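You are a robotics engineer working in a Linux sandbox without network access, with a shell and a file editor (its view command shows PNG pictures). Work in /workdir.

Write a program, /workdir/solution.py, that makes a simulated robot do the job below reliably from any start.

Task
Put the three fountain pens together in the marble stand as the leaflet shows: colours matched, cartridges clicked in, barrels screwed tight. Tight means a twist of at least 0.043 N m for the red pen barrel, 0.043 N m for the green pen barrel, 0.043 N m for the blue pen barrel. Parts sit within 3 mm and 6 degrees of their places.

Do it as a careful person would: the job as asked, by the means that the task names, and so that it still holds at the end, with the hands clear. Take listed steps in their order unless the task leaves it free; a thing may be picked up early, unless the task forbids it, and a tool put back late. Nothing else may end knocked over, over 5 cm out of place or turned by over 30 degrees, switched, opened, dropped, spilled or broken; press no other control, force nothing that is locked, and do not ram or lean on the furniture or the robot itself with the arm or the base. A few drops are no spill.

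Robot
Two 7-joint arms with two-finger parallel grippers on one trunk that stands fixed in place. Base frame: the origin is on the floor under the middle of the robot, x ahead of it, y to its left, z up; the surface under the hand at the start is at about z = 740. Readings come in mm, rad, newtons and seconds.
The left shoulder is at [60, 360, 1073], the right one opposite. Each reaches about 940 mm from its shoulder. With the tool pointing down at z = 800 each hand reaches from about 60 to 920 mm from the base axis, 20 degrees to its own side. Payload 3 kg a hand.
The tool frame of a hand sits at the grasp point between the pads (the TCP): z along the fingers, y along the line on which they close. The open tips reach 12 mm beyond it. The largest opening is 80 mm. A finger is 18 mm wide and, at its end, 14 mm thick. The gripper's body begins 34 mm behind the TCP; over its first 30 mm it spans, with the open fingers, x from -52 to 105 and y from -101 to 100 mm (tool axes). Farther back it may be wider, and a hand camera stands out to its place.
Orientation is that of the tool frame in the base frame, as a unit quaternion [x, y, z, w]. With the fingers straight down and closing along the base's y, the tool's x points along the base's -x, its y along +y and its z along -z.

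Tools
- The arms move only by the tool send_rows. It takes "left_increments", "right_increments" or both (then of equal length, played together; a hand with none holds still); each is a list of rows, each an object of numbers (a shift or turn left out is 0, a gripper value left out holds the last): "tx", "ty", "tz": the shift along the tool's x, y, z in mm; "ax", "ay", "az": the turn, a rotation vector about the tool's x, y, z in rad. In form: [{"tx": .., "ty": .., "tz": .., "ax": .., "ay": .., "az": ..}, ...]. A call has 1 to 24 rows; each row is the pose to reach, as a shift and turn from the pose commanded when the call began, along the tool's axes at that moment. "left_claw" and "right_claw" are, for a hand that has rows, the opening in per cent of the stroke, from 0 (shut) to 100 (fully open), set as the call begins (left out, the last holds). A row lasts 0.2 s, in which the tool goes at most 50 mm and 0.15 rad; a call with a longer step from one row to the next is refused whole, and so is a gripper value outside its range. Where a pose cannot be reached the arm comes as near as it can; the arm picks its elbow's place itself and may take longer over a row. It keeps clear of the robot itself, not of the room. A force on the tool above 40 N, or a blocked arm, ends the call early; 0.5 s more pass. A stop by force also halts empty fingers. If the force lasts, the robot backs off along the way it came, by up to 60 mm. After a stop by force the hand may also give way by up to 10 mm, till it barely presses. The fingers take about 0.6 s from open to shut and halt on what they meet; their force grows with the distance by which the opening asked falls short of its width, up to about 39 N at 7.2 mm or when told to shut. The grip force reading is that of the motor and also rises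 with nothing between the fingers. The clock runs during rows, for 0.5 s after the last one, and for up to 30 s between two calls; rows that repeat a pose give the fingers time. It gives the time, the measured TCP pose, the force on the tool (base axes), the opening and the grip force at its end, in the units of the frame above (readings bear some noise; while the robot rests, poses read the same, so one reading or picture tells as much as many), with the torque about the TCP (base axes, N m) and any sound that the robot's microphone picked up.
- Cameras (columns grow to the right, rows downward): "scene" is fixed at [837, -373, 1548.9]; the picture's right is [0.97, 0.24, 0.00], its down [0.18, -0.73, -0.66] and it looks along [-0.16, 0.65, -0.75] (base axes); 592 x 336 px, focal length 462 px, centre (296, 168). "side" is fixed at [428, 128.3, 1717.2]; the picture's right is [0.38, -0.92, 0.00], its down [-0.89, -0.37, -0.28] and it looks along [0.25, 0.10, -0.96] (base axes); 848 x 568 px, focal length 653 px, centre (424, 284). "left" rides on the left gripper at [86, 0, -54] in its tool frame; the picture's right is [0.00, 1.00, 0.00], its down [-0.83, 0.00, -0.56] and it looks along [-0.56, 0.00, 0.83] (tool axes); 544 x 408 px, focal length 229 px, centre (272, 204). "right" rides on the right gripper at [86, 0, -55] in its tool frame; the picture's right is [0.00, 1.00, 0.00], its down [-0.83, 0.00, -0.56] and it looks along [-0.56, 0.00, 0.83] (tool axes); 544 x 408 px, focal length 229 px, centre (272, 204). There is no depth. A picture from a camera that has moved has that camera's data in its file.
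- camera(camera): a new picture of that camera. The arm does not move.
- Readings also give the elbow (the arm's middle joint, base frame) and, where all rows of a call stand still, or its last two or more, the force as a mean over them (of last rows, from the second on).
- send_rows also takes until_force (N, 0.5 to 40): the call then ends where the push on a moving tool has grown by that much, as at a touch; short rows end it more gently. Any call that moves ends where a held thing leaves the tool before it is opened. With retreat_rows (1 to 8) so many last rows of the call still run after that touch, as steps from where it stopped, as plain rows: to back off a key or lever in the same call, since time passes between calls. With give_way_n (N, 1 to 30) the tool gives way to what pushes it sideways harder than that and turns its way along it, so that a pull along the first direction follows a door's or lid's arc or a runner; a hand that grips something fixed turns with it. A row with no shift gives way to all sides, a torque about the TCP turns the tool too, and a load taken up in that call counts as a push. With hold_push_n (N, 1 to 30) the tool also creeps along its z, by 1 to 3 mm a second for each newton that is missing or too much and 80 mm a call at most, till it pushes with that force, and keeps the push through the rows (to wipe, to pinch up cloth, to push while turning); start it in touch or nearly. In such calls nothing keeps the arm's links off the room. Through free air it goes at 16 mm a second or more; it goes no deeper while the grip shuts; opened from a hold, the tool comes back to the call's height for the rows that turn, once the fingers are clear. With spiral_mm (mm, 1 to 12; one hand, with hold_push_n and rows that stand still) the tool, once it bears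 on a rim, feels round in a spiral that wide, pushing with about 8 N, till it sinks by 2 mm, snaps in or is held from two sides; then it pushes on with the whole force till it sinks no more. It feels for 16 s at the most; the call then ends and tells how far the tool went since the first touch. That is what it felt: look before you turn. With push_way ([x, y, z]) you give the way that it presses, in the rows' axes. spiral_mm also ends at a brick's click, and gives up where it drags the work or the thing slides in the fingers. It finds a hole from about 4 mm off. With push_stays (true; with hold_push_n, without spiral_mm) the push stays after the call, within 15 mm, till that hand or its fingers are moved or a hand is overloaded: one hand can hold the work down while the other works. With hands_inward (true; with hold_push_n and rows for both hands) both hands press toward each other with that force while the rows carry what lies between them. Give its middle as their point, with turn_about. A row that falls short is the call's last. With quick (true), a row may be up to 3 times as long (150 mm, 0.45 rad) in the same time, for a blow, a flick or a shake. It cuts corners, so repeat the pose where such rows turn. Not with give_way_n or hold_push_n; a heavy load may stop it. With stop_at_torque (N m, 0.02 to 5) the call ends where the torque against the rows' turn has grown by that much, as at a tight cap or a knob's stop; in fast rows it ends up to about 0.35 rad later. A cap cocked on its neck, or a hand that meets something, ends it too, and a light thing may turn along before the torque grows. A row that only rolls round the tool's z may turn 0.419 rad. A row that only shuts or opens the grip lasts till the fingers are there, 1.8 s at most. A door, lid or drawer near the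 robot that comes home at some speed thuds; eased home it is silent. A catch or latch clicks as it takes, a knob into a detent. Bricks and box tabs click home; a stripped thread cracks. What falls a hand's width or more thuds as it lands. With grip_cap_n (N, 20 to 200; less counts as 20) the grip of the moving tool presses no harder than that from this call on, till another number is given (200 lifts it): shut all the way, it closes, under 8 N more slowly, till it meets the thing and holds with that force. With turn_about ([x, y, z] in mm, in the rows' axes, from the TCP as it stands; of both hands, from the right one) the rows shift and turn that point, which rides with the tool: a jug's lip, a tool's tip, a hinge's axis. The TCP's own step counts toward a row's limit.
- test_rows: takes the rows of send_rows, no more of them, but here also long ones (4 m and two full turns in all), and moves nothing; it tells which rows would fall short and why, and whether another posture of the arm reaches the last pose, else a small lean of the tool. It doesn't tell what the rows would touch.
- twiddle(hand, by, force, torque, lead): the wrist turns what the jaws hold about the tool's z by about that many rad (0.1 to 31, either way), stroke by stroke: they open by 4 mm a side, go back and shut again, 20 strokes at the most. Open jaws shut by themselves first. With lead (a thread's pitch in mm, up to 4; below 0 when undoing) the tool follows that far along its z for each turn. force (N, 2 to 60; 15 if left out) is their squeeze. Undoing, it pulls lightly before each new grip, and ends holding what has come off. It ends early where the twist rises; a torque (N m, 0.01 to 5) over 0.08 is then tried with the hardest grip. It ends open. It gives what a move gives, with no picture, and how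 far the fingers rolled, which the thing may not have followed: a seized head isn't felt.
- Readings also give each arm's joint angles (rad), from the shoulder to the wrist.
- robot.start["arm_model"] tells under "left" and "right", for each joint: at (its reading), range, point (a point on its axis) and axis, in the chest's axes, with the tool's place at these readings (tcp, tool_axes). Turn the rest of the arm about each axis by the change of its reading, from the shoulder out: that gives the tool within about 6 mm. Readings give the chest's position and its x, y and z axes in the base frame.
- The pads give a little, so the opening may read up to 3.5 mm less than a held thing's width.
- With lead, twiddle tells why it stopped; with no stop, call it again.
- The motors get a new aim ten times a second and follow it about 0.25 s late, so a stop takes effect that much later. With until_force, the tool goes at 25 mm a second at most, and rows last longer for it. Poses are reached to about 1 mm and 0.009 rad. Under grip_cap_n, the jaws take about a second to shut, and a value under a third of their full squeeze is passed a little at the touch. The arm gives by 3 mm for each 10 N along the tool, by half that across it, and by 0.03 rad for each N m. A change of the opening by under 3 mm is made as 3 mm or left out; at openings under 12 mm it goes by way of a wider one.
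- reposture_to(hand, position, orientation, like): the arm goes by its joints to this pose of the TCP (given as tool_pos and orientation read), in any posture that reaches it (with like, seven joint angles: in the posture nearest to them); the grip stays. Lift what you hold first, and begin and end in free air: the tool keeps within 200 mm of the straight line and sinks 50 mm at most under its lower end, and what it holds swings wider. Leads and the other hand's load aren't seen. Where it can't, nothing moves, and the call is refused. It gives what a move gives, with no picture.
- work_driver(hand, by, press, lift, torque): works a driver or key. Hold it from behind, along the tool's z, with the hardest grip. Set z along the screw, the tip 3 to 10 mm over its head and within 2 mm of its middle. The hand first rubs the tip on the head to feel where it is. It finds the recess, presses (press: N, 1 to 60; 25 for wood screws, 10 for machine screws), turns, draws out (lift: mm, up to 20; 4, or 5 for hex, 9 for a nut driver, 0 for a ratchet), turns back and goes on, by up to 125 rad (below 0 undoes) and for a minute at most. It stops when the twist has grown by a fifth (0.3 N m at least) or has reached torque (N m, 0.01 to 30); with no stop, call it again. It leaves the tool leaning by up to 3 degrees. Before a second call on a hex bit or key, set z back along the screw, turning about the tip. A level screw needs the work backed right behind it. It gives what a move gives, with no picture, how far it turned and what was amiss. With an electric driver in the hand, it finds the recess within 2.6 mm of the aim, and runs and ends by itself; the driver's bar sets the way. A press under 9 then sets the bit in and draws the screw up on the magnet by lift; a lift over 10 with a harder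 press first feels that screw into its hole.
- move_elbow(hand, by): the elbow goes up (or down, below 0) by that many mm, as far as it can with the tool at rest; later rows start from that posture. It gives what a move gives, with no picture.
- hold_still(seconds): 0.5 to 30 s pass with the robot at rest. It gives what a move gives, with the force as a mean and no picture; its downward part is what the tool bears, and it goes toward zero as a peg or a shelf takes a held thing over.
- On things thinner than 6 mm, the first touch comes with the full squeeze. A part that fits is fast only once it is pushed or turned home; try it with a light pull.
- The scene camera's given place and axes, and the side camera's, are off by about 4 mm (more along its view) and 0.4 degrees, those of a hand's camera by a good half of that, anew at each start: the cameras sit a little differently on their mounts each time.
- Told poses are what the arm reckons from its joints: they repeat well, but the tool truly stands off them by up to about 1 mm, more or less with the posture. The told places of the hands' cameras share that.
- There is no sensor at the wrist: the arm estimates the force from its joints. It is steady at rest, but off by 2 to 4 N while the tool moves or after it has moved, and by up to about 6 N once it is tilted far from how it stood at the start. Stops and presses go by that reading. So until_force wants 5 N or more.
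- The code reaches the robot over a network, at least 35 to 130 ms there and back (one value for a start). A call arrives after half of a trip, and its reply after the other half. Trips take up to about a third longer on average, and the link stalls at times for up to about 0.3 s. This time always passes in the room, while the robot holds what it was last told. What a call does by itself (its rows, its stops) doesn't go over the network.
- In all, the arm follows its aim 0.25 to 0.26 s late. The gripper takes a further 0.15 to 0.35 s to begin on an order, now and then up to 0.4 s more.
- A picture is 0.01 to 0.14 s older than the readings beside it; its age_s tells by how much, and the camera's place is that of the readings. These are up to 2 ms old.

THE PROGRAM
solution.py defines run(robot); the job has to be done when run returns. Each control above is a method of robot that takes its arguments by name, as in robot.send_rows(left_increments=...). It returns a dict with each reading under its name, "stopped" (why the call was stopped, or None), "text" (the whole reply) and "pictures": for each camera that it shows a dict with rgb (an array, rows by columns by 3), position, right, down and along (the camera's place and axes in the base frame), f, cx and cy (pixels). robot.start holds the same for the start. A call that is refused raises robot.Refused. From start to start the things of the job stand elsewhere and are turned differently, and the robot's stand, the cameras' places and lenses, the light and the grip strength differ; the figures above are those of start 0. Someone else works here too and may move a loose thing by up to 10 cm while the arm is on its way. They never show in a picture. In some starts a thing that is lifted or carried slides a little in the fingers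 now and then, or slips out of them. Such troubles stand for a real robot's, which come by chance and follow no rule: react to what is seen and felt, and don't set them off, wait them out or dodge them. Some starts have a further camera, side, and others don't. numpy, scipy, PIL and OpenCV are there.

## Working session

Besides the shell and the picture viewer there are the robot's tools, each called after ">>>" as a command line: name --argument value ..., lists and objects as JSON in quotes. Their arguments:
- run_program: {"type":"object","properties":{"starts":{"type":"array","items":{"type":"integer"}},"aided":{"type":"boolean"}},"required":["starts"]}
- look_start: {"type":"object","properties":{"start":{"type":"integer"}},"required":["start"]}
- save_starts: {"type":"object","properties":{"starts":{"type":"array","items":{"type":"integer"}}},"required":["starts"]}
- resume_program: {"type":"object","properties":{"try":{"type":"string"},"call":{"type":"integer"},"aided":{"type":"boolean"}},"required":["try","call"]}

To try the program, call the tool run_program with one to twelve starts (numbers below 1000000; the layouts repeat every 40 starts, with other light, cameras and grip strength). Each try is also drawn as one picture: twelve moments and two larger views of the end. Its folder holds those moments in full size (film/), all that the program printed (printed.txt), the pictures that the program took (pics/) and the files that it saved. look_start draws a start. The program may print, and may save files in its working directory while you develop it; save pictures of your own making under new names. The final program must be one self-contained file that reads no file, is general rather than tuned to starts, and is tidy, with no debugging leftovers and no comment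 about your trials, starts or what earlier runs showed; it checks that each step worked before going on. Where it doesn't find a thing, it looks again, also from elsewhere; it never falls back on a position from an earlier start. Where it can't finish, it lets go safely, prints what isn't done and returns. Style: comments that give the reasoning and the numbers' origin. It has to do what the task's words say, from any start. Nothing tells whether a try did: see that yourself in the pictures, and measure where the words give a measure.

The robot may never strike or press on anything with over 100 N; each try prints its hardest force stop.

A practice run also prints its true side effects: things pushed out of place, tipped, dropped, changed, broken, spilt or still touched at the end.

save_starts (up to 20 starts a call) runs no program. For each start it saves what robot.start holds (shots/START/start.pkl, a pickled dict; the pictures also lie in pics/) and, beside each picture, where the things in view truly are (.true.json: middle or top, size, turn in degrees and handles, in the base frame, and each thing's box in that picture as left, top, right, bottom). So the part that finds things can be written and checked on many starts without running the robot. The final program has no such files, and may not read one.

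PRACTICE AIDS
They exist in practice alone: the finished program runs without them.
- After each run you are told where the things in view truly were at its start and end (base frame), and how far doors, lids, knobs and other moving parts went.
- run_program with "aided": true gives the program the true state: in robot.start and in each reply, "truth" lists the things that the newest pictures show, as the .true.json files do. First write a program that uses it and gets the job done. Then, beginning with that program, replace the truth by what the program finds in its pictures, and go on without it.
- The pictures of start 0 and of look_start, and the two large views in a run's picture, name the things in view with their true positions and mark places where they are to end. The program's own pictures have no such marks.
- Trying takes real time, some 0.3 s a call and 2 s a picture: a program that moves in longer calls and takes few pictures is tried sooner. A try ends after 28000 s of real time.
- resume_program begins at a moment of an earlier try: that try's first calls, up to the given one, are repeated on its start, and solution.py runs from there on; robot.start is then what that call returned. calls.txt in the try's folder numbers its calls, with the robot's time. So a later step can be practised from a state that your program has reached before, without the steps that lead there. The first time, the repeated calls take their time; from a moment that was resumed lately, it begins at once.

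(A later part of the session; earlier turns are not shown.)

View /workdir/runs/039_start2018/film.png

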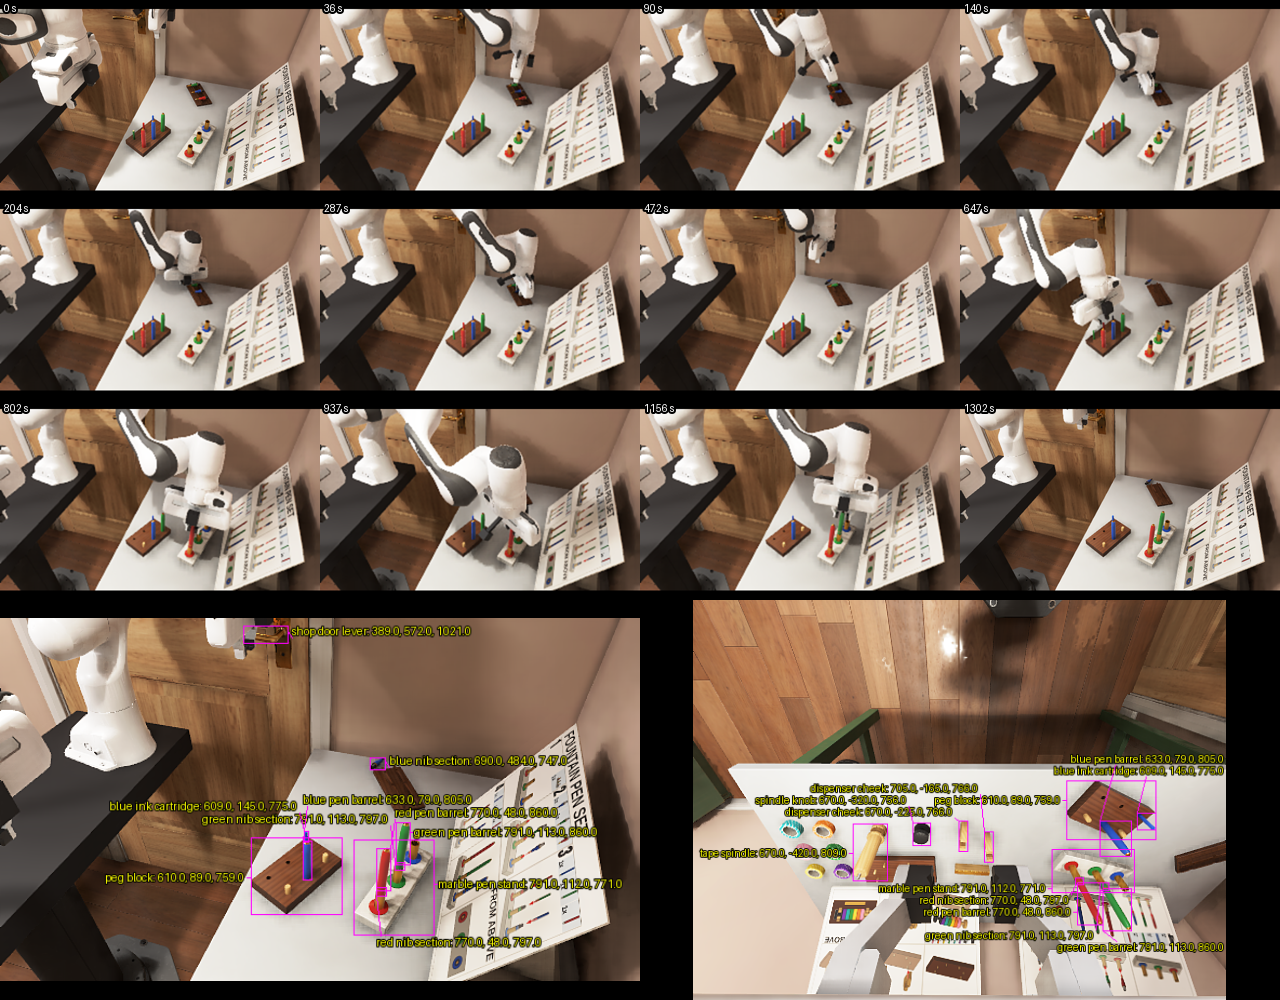

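```bash
cd /workdir && cp -r src src_v8 && wc -l src/* && cat src/a_head.py src/b_kit.py
```

```text
  112 src/a_head.py
  150 src/b_kit.py
  241 src/c_vision.py
  258 src/d_arm.py
  440 src/e_scene.py
  552 src/f_job.py
 1753 total
"""Assembles three fountain pens in their marble stand, in the leaflet's order.

All lengths are mm, angles rad, forces N, in the robot's base frame unless said otherwise.
"""
import collections
import copy
import itertools
import re

import cv2
import numpy as np
from scipy.spatial.transform import Rotation

X, Y, UP = np.eye(3)
DEGREE = np.pi / 180
TABLE = 740.0                       # height of the work surface, from the task


class Trouble(Exception):
    """A step did not work out; the text says what was seen or felt."""


# ---------------------------------------------------------------------------------------------
# Geometry

def turn(vector):
    return Rotation.from_rotvec(vector).as_matrix()


def turn_of(matrix):
    return Rotation.from_matrix(matrix).as_rotvec()


def norm(v):
    return float(np.linalg.norm(v))


def unit(v):
    return v / np.linalg.norm(v, axis=-1, keepdims=True)


def level(v):
    return v * [1, 1, 0]


def bearing(v):
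    return np.arctan2(v[1], v[0])


def frame(z, x):
    """The axes with this z, and with x as near to the given one as can be."""
    z = unit(np.asarray(z, float))
    x = unit(x - z * (z @ x))
    return np.array([x, np.cross(z, x), z]).T


class Pose:
    """A place and three axes (the columns). a @ b is b, given in a's axes, in the outer ones."""

    def __init__(self, place, axes):
        self.place, self.axes = np.array(place, float), np.array(axes, float)

    def __matmul__(self, other):
        return other.put(self.carry(other.place), self.axes @ other.axes)

    def put(self, place, axes):
        twin = copy.copy(self)
        twin.place, twin.axes = place, axes
        return twin

    def shifted(self, shift):
        return self.put(self.place + shift, self.axes)

    def inverse(self):
        return Pose(-self.place @ self.axes, self.axes.T)

    def carry(self, points):
        return self.place + points @ self.axes.T

    def carry_balls(self, balls):
        """The same for rows of (x, y, z, radius)."""
        balls = np.array(balls, float)
        return np.column_stack([self.carry(balls[:, :3]), balls[:, 3]])

    def local(self, points):
        return (points - self.place) @ self.axes

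    @property
    def axis(self):
        return self.axes[:, 2]

    def at(self, along):
        return self.place + along * self.axis


def upright(place, spin=0.0):
    return Pose(place, turn(spin * UP))


class Hull:
    """The convex outline, seen from above, of some places: how far they reach in 24 directions."""
    WAYS = turn(np.outer(np.arange(24) * np.pi / 12, UP)) @ X

    def __init__(self, places):
        reach = np.asarray(places) @ self.WAYS.T
        self.bounds = reach.max(0)
        self.middle = self.bounds @ self.WAYS / 12

    def excess(self, points):
        return (points @ self.WAYS.T - self.bounds).max(-1)


# ---------------------------------------------------------------------------------------------
# The kit. Every part is round, so it is given by its radius along its axis. The axis runs from
# the nib's end to the barrel's, and 0 is the part's middle.

COLOURS = ('red', 'green', 'blue')              # the sockets' order along the stand's x
KINDS = ('section', 'cartridge', 'barrel')      # the leaflet's order
HALF_LENGTH = {'section': 31.0, 'cartridge': 30.0, 'barrel': 44.0}
RADIUS = {'section': 7.5, 'cartridge': 3.5, 'barrel': 7.5}
# The coloured stretch of each part, as (place on the axis, radius). Only this is looked for:
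# gold, black and white change too much with the light and with what lies behind them.
PAINT = {
    'section': [(-10.5, 4.5), (5.0, 5.8), (5.0, 7.3), (16.4, 7.3)],
    'cartridge': [(-22.0, 3.45), (29.3, 3.45), (29.3, 0.0)],
    'barrel': [(-44.0, 7.25), (15.0, 7.25), (31.0, 6.75), (44.2, 5.3)],
    'ring': [(0.0, 16.7), (1.0, 16.7), (8.0, 0.0)],
}
SOCKET_PITCH = 68.0
RING_HEIGHT = TABLE + 22.5          # the coloured rings lie on the marble
RIM_HEIGHT = TABLE + 62.0           # top of the brass sockets
TRAY_HEIGHT = TABLE + 10.0          # sections lie across two ribs on it
RACK_HEIGHT = TABLE + 21.0          # cartridges stand 16 deep in it, barrels on pegs on it
# Height of each part's middle as it is laid out, and when it has been set into its pen.
LAID_OUT = {'section': TABLE + 21.3, 'cartridge': RACK_HEIGHT + 14.0, 'barrel': RACK_HEIGHT + 44.0}
SEATED = {'section': RIM_HEIGHT - 5.0, 'cartridge': RIM_HEIGHT + 44.0, 'barrel': RIM_HEIGHT + 61.0}
THREAD_TURNS, THREAD_PITCH = 4.0, 0.75          # from resting on the thread to the barrel's stop


def outline(profile, eye, spacing, sunk=False):
    """Points on the edge of a round coloured shape seen from eye, both in the shape's axes, and
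    beside each point one a little along the edge and one a little inside the colour."""
    across = max(np.hypot(eye[0], eye[1]), 1e-6)
    if profile[-1][0] == profile[-2][0] and eye[2] - profile[-1][0] < across / 2:
        profile = profile[:-1]      # seen at under 27 degrees, a glossy flat end mirrors the room

    def point(s, r, phi):
        phi = phi + bearing(eye)
        return np.stack(np.broadcast_arrays(r * np.cos(phi), r * np.sin(phi), s), -1)

    # Each band of the surface faces the eye within an angle +-seen around the eye's bearing.
    bands = list(zip(profile, profile[1:]))
    seen = [np.arccos(np.clip((r0 * (s1 - s0) + (r1 - r0) * (eye[2] - s0))
                              / max(across * (s1 - s0), 1e-9), -1, 1))
            for (s0, r0), (s1, r1) in bands]
    edge, along, inside = [], [], []
    for i, ((s0, r0), (s1, r1)) in enumerate(bands):
        if 0 < seen[i] < np.pi:     # the band's two flanks
            count = max(2, int((s1 - s0) / spacing))
            t = (np.arange(count) + 0.5) / count
            for phi in (seen[i], -seen[i]):
                s, r = s0 + t * (s1 - s0), r0 + t * (r1 - r0)
                edge.append(point(s, r, phi))
                along.append(point(s + 0.01 * (s1 - s0), r + 0.01 * (r1 - r0), phi))
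                inside.append(point(s, r, 0.7 * phi))
    for i, (s, r) in enumerate(profile):    # the arcs where a band in sight meets one that isn't
        below, above = ([0.0] + seen)[i], (seen + [0.0])[i]
        low, high = sorted((below, above))
        count = int(r * (high - low) / spacing + 0.5)
        # The colour goes on beyond a step, and beyond a lower end that is seen from below or in a hole.
        step = sum(s == other for other, radius in profile if radius) > 1 or (i == 0 and (sunk or eye[2] < s))
        if count and not step:
            s_in, r_in = profile[i - 1 if below > above else i + 1]
            for side in (1, -1):
                phi = side * (low + (high - low) * (np.arange(count) + 0.5) / count)
                edge.append(point(s, r, phi))
                along.append(point(s, r, phi + 0.02))
                inside.append(point(s + 0.05 * (s_in - s), r + 0.05 * (r_in - r), phi))
    if not edge:
        return np.zeros((3, 0, 3))
    return np.array([np.concatenate(part) for part in (edge, along, inside)])


class Thing(Pose):
    """A part or the stand: its middle, its axes (z is its own axis) and its coloured shapes."""

    def __init__(self, kind, colour, place, axes, sunk=0.0, pivot=0.0):
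        super().__init__(place, axes)
        self.kind, self.colour = kind, colour
        self.sunk = sunk            # so much of its lower end is hidden in a hole
        self.pivot = pivot          # the place on its axis that it would tilt about
        self.fallen = False         # then its height and tilt are not known beforehand
        self.examined = False       # whether it has been looked at from near by

    def __str__(self):
        return f'{self.colour} {self.kind}' if self.colour else self.kind

    @property
    def name(self):
        return self.kind, self.colour

    @property
    def stands(self):
        return self.axis[2] > 0.9

    def moved(self, step):
        """A copy that is shifted by step[:3] and turned by step[3:], along its own axes."""
        axes = self.axes @ turn(step[3:])
        return self.put(self.carry(step[:3] + self.pivot * UP) - self.pivot * axes[:, 2], axes)

    def shapes(self):
        """(colour, offset, profile) of each coloured shape."""
        if self.kind == 'stand':
            return [(c, X * SOCKET_PITCH * (i - 1), PAINT['ring']) for i, c in enumerate(COLOURS)]
        low = self.sunk - HALF_LENGTH[self.kind]
        profile = PAINT[self.kind]
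        first = max(i for i, (s, _) in enumerate(profile) if i == 0 or s <= low)
        start = (max(low, profile[first][0]), profile[first][1])
        return [(self.colour, np.zeros(3), [start] + profile[first + 1:])]

    def outlines(self, eye, spacing):
        """(colour, outline) of each of its shapes. eye and the outlines are in its own axes."""
        return [(colour, outline(profile, eye - offset, spacing, self.sunk > 0) + offset)
                for colour, offset, profile in self.shapes()]

    def balls(self):
        """Rows of (x, y, z, radius) that fill the thing, for keeping clear of it."""
        if self.kind == 'stand':    # a slab of 200 by 60 with three tubes of 16 across
            local = [(x, y, 0, 0) for x in range(-100, 101, 10) for y in range(-30, 31, 10)]
            local += [(SOCKET_PITCH * i, 0, RIM_HEIGHT - RING_HEIGHT - z, 8)
                      for i in (-1, 0, 1) for z in range(7, 40, 6)]
        else:
            radius = RADIUS[self.kind]
            end = HALF_LENGTH[self.kind] - radius
            local = [(0, 0, s, radius) for s in np.linspace(-end, end, 13)]
            if self.kind == 'section':      # only its step is that thick
                local = [(0, 0, s, radius if 8 < s < 16 else 4.0 + 2.0 * (s > -12)) for s in range(-27, 26, 4)]
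        return self.carry_balls(local)


def laid_out(kind, colour, spin=0.0):
    """A part as it lies in the tray or stands in the rack, yet without its place on the table."""
    if kind == 'section':
        return Thing(kind, colour, LAID_OUT[kind] * UP, frame(turn(spin * UP) @ X, UP))
    sunk = max(RACK_HEIGHT - LAID_OUT[kind] + HALF_LENGTH[kind], 0.0)
    return Thing(kind, colour, LAID_OUT[kind] * UP, np.eye(3), sunk)


def fallen(kind, colour, height, axis):
    """A part that has been let go of, yet without its place on the table."""
    part = Thing(kind, colour, height * UP, frame(axis, UP if axis[2] == 0 else X))
    part.fallen = True
    return part


def seated(stand, kind, colour):
    """A part in its pen. The section is loose in its socket, so the pen tilts about the rim."""
    middle = stand.carry(X * SOCKET_PITCH * (COLOURS.index(colour) - 1)) + (SEATED[kind] - RING_HEIGHT) * UP
    sunk = {'section': 36.0, 'cartridge': 12.0, 'barrel': 0.0}[kind]
    return Thing(kind, colour, middle, np.eye(3), sunk, RIM_HEIGHT - SEATED[kind])
```

```bash
cd /workdir && cat src/d_arm.py
```

```text
# ---------------------------------------------------------------------------------------------
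# The arms

PAD = 3.4                           # the pads' middle lies so far beyond the TCP
TIP = 12.0                          # and their ends so far
EMPTY = 3.0                         # the thinnest part is 7 wide, and the pads give by up to 3.5
ROW_KEYS = ('tx', 'ty', 'tz', 'ax', 'ay', 'az')
ROW_SHIFT, ROW_TURN = 40.0, 0.145   # just under what send_rows allows a row
TOUCH = 8.0                         # above the 2 to 6 N by which the force reading may be off
GIVE = 0.6                          # under a push, the commanded pose lies so much lower a newton


def hand_boxes(opening):
    """The hand as boxes (low corner, high corner) in tool axes. The first five are in sight of
    its camera."""
    boxes = []
    for side in (1, -1):
        inner = side * opening / 2
        boxes += [[(-9, inner, -10), (9, inner + side * 14, TIP)],          # finger's end
                  [(-10.5, inner, -34), (10.5, inner + side * 27, -10)]]    # finger's root
    boxes += [[(-22, -101, -50), (22, 101, -34)], [(-32, -101, -100), (32, 101, -50)],  # body
              [(-52, -15, -85), (-28, 15, -47)], [(30, -17, -100), (115, 17, -45)],     # plug, camera
              [(-45, -45, -290), (45, 45, -100)]]                                       # wrist
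    return np.sort(np.array(boxes, float), axis=1)


def corners(boxes):
    return np.array([list(itertools.product(*box.T)) for box in boxes])


def clearance(pose, opening, balls):
    """The narrowest gap between a hand at this pose and the balls."""
    boxes = hand_boxes(opening)
    points = pose.local(balls[:, :3])[:, None]
    outside = np.maximum(np.maximum(boxes[:, 0] - points, points - boxes[:, 1]), 0)
    return np.min(np.linalg.norm(outside, axis=2) - balls[:, 3:], initial=1000.0)


def grasp(along, pitch, spin=0.0, depth=PAD):
    """The tool's pose in a part's axes, with the pads at that place on its axis. At pitch 0 the
    hand comes over the part's upper end; at 90 degrees it comes from the side, along the part's
    x turned by spin, with its camera toward the nib's end."""
    axes = turn(spin * UP) @ np.diag([-1.0, 1.0, -1.0]) @ turn(-pitch * Y)
    return Pose(along * UP - depth * axes[:, 2], axes)


class Arm:
    """One arm with its hand and camera."""

    def __init__(self, robot, hand):
        self.robot, self.hand = robot, hand
        model = robot.start['arm_model'][hand]
        chest = Pose(robot.start['chest position'], np.transpose(robot.start['chest axes']))
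        self.zero, self.limits = np.array(model['at']), np.array(model['range']).T
        self.points = chest.carry(np.array(model['point']))
        self.directions = unit(np.array(model['axis']) @ chest.axes.T)
        tool = np.transpose(model['tool_axes'])
        self.tool = chest @ Pose(model['tcp'], frame(tool[:, 2], tool[:, 0]))
        self.shoulder = self.points[1]
        self.side = np.sign(self.shoulder[1])
        self.mount = np.zeros(6)
        self.calibrated = False
        self.hold = None            # the part in the fingers, in tool axes
        self.room = None            # a Hull of the places that are known to be free
        self.clicked = False
        self.read(robot.start)
        self.aim = self.pose        # the commanded pose, which rows are reckoned from
        # A picture's own place may lie 1 mm off the tool's readings. The moves go by the
        # readings, so all later views are placed by them too.
        picture = robot.start['pictures'][hand]
        self.camera = self.pose.inverse() @ camera_pose(picture)
        self.pads = Pads(self.pose, self.opening, View(picture, camera_pose(picture), self.mount))
        self.pads.guess_mount()

    def __str__(self):
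        return f'{self.hand} hand'

    def read(self, reply):
        axes = Rotation.from_quat(reply[f'{self.hand}_orientation']).as_matrix()
        self.pose = Pose(reply[f'{self.hand}_tool_pos'], axes)
        self.joints = np.array(reply[f'{self.hand}_joint angles'])
        self.force = np.array(reply[f'{self.hand}_force'])
        self.opening = reply[f'{self.hand}_grip_width']
        self.stopped = reply['stopped']
        self.clicked |= bool(re.search('heard:.*(snap|click)', reply['text']))

    def call(self, control, goal, **arguments):
        self.read(getattr(self.robot, control)(**arguments))
        # A free move ends within about 1 mm of its goal, off by a new amount each time.
        missed = norm(goal.place - self.pose.place) > 1.5 or norm(goal.axes - self.pose.axes) > 0.03
        self.aim = self.pose if self.stopped or missed else goal
        if self.hold and self.opening < EMPTY:
            part, self.hold = self.hold, None
            raise Trouble(f'the {part} has slipped out of the {self}')

    def outward(self, place):
        return unit(level(place - self.shoulder))

    # Kinematics

    def forward(self, joints):
        """For rows of joint angles: the TCP's place and axes, and each joint's point and axis."""
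        axes, shift = np.tile(np.eye(3), (len(joints), 1, 1)), np.zeros((len(joints), 3))
        points, directions = [], []
        for i in range(7):
            points.append(axes @ self.points[i] + shift)
            directions.append(axes @ self.directions[i])
            spin = turn(directions[i] * (joints[:, i:i + 1] - self.zero[i]))
            axes = spin @ axes
            shift = np.einsum('nij,nj->ni', spin, shift - points[i]) + points[i]
        return (axes @ self.tool.place + shift, axes @ self.tool.axes,
                np.stack(points, 1), np.stack(directions, 1))

    def postures(self, poses, guess=None):
        """Joint angles for each pose, and what each posture costs: infinite where the pose is out
        of reach, and rising as the elbow straightens, a joint nears its stop or the arm juts out."""
        places, axes = np.array([p.place for p in poses]), np.array([p.axes for p in poses])
        if guess is not None:
            return self.solve(places, axes, guess)
        guess = np.tile([0.0, 0.3, 0.0, 1.8, 0.0, 1.0, 0.0], (len(poses), 1))   # elbow up
        guess[:, 0] = bearing((places - self.shoulder).T) * self.directions[0, 2]
        rest = Rotation.from_matrix(self.forward(guess)[1].transpose(0, 2, 1) @ axes).as_quat()
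        roll = 2 * np.arctan2(rest[:, 2], rest[:, 3]) * np.sign(self.directions[6] @ self.tool.axis)
        middle = self.limits[:, 6].mean()
        roll = (roll - middle + np.pi) % (2 * np.pi) - np.pi
        guess[:, 6] = middle + roll
        joints, costs = self.solve(places, axes, guess)
        # The hand can't roll all the way round. Near the gap, the other way round may be better.
        again = np.flatnonzero(np.abs(roll) > 2.2)
        if len(again):
            guess[:, 6] -= 2 * np.pi * np.sign(roll)
            other, cost = self.solve(places[again], axes[again], guess[again])
            better = cost < costs[again]
            joints[again[better]], costs[again[better]] = other[better], cost[better]
        return joints, costs

    def solve(self, places, axes, guess):
        joints = np.array(guess, float)
        easy = self.limits + [[0.5], [-0.5]]
        easy[0, 3] = 1.2            # the elbow is straight at 0.47
        for step in range(50):
            # The spare freedom keeps the joints in their easy ranges, and else tips the elbow toward
            # the other arm, away from any side wall. The way to do that flips as the elbow passes
            # over the shoulder, at -0.25 of the second joint. The last joint is left to itself, as
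            # the real arm doesn't swing its elbow to spare it.
            wish = np.clip(joints, *easy) - joints
            wish[:, 2] = np.clip(-0.25 - joints[:, 1], -0.2, 0.2) - joints[:, 2]
            weight = (wish != 0) * np.array([2, 2, 0.5, 6, 2, 2, 0]) * 1000 * (step < 40)
            place, now, points, directions = self.forward(joints)
            miss = np.hstack([places - place, 200 * turn_of(axes @ now.transpose(0, 2, 1))])
            error = np.linalg.norm(miss, axis=1)
            slope = np.concatenate([np.cross(directions, place[:, None] - points), 200 * directions], 2)
            matrix = slope @ slope.transpose(0, 2, 1) + np.eye(7) * (weight + 10 + 3 * error[:, None])[:, None]
            pull = np.einsum('nij,nj->ni', slope, miss) + weight * wish
            change = np.linalg.solve(matrix, pull[..., None])[..., 0]
            joints += change * 0.3 / np.maximum(np.abs(change).max(1, keepdims=True), 0.3)
            joints[:, 3] = np.maximum(joints[:, 3], 0.6)
        room = np.minimum(joints - self.limits[0], self.limits[1] - joints).min(1)
        # At an elbow angle of 0.8 the arm has 10 mm left, more than the model is off by.
        cost = 10 * np.maximum(1.2 - joints[:, 3], 0) + 10 * np.maximum(0.35 - room, 0)
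        # Walls and the leaflet aren't looked for. Being flat, they lie outside the hull of free
        # places, and a wall about 100 beyond it at the nearest. Elbow and wrist are 150 thick.
        hand = np.einsum('nij,kj->nki', axes, corners(hand_boxes(0.0)[4:]).reshape(-1, 3)) + places[:, None]
        out = np.maximum(self.room.excess(hand).max(1), self.room.excess(points[:, (3, 5)]).max(1) + 75)
        cost += np.maximum(out - 55, 0) / 25 + np.maximum(out - 85, 0) / 2
        return joints, np.where((error < 1) & (room > 0.12) & (joints[:, 3] > 0.8), cost, np.inf)

    # Moves

    def follow(self, poses, **options):
        """Sends the poses as rows, in as many calls as it takes. True if nothing stopped it."""
        for first in range(0, len(poses), 24):
            batch = poses[first:first + 24]
            steps = [self.aim.inverse() @ pose for pose in batch]
            rows = [dict(zip(ROW_KEYS, map(float, [*s.place, *turn_of(s.axes)]))) for s in steps]
            self.call('send_rows', batch[-1], **{f'{self.hand}_increments': rows}, **options)
            if self.stopped:
                return False
        return True

    def route(self, *legs):
        """Poses along straight legs, each given as (goal, longest step)."""
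        poses = [self.aim]
        for goal, step in legs:
            start = poses[-1]
            shift, spin = goal.place - start.place, turn_of(goal.axes @ start.axes.T)
            count = int(max(norm(shift) / step, norm(spin) / ROW_TURN)) + 1
            poses += [Pose(start.place + t * shift, turn(t * spin) @ start.axes)
                      for t in np.arange(1, count + 1) / count]
        return poses[1:]

    def move(self, goal, step=ROW_SHIFT):
        if not self.follow(self.route((goal, step))):
            raise Trouble(f'the {self} was stopped: {self.stopped}')

    def feel(self, *legs):
        """Goes along the legs till it touches something. Returns the way left to the last goal."""
        self.follow(self.route(*legs), until_force=TOUCH)
        return norm(legs[-1][0].place - self.pose.place)

    def push(self, poses, force, **options):
        """Follows the poses while it presses straight down with that force."""
        return self.follow(poses, hold_push_n=force, push_way=(-UP @ self.aim.axes).tolist(), **options)

    def ease(self):
        """Takes nearly all of a push off again."""
        self.follow([self.aim.shifted(0.9 * GIVE * max(self.force[2], 0) * UP)])

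    def grip(self, opening):
        self.follow([self.aim], **{f'{self.hand}_claw': opening / 0.8})

    def reposture(self, goal, joints):
        try:
            self.call('reposture_to', goal, hand=self.hand, position=goal.place.tolist(), like=joints.tolist(),
                      orientation=Rotation.from_matrix(goal.axes).as_quat().tolist())
        except self.robot.Refused:  # rows come as near as they can, and keep clear of the other arm
            self.follow(self.route((goal, ROW_SHIFT)), until_force=2 * TOUCH)
        if self.stopped:
            raise Trouble(f'the {self} was stopped: {self.stopped}')

    def lowest(self, pose):
        """The height of the lowest point of the hand and of what it holds, at that pose."""
        low = pose.carry(corners(hand_boxes(30.0)))[..., 2].min()
        if self.hold:
            balls = (pose @ self.hold).balls()
            low = min(low, (balls[:, 2] - balls[:, 3]).min())
        return low

    def above(self, pose, floor):
        return pose.shifted(max(floor - self.lowest(pose), 0) * UP)

    def travel(self, goal, floor, back=130.0):
        """Goes to a pose in free air, staying above the floor. It goes by its joints, as rows let
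        the elbow wander, and in stretches short enough to keep the point that far back from the
        TCP near a straight line. With the hand's middle, neither of its ends swings wide."""
        (last,), (cost,) = self.postures([goal])
        if np.isinf(cost):
            raise Trouble(f'the {self} cannot reach {goal.place.round()}')
        if self.lowest(self.pose) < floor - 5:
            self.move(self.above(self.aim, floor))
        start, shift = self.pose.at(-back), goal.at(-back) - self.pose.at(-back)
        change = last - self.joints
        count = int(max(norm(shift) / 220, np.abs(change[:6]).max() / 0.9, abs(change[6]) / 1.6,
                        norm(goal.axis - self.pose.axis) / 0.5)) + 1
        shares = np.arange(1, count + 1) / count
        blend = self.joints + shares[:, None] * change
        poses = [self.above(Pose(start + t * shift + back * axes[:, 2], axes), floor + 15)  # the way sags
                 for t, axes in zip(shares[:-1], self.forward(blend)[1])] + [goal]
        for pose, joints, cost in zip(poses, *self.postures(poses, blend)):
            if np.isfinite(cost) or pose is goal:
                self.reposture(pose, last if pose is goal else joints)

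    def look(self):
        picture = self.robot.camera(camera=self.hand)['pictures'][self.hand]
        blinds = self.pose.carry(corners(hand_boxes(self.opening)[:5]))
        return View(picture, self.pose @ self.camera, self.mount, blinds)
```

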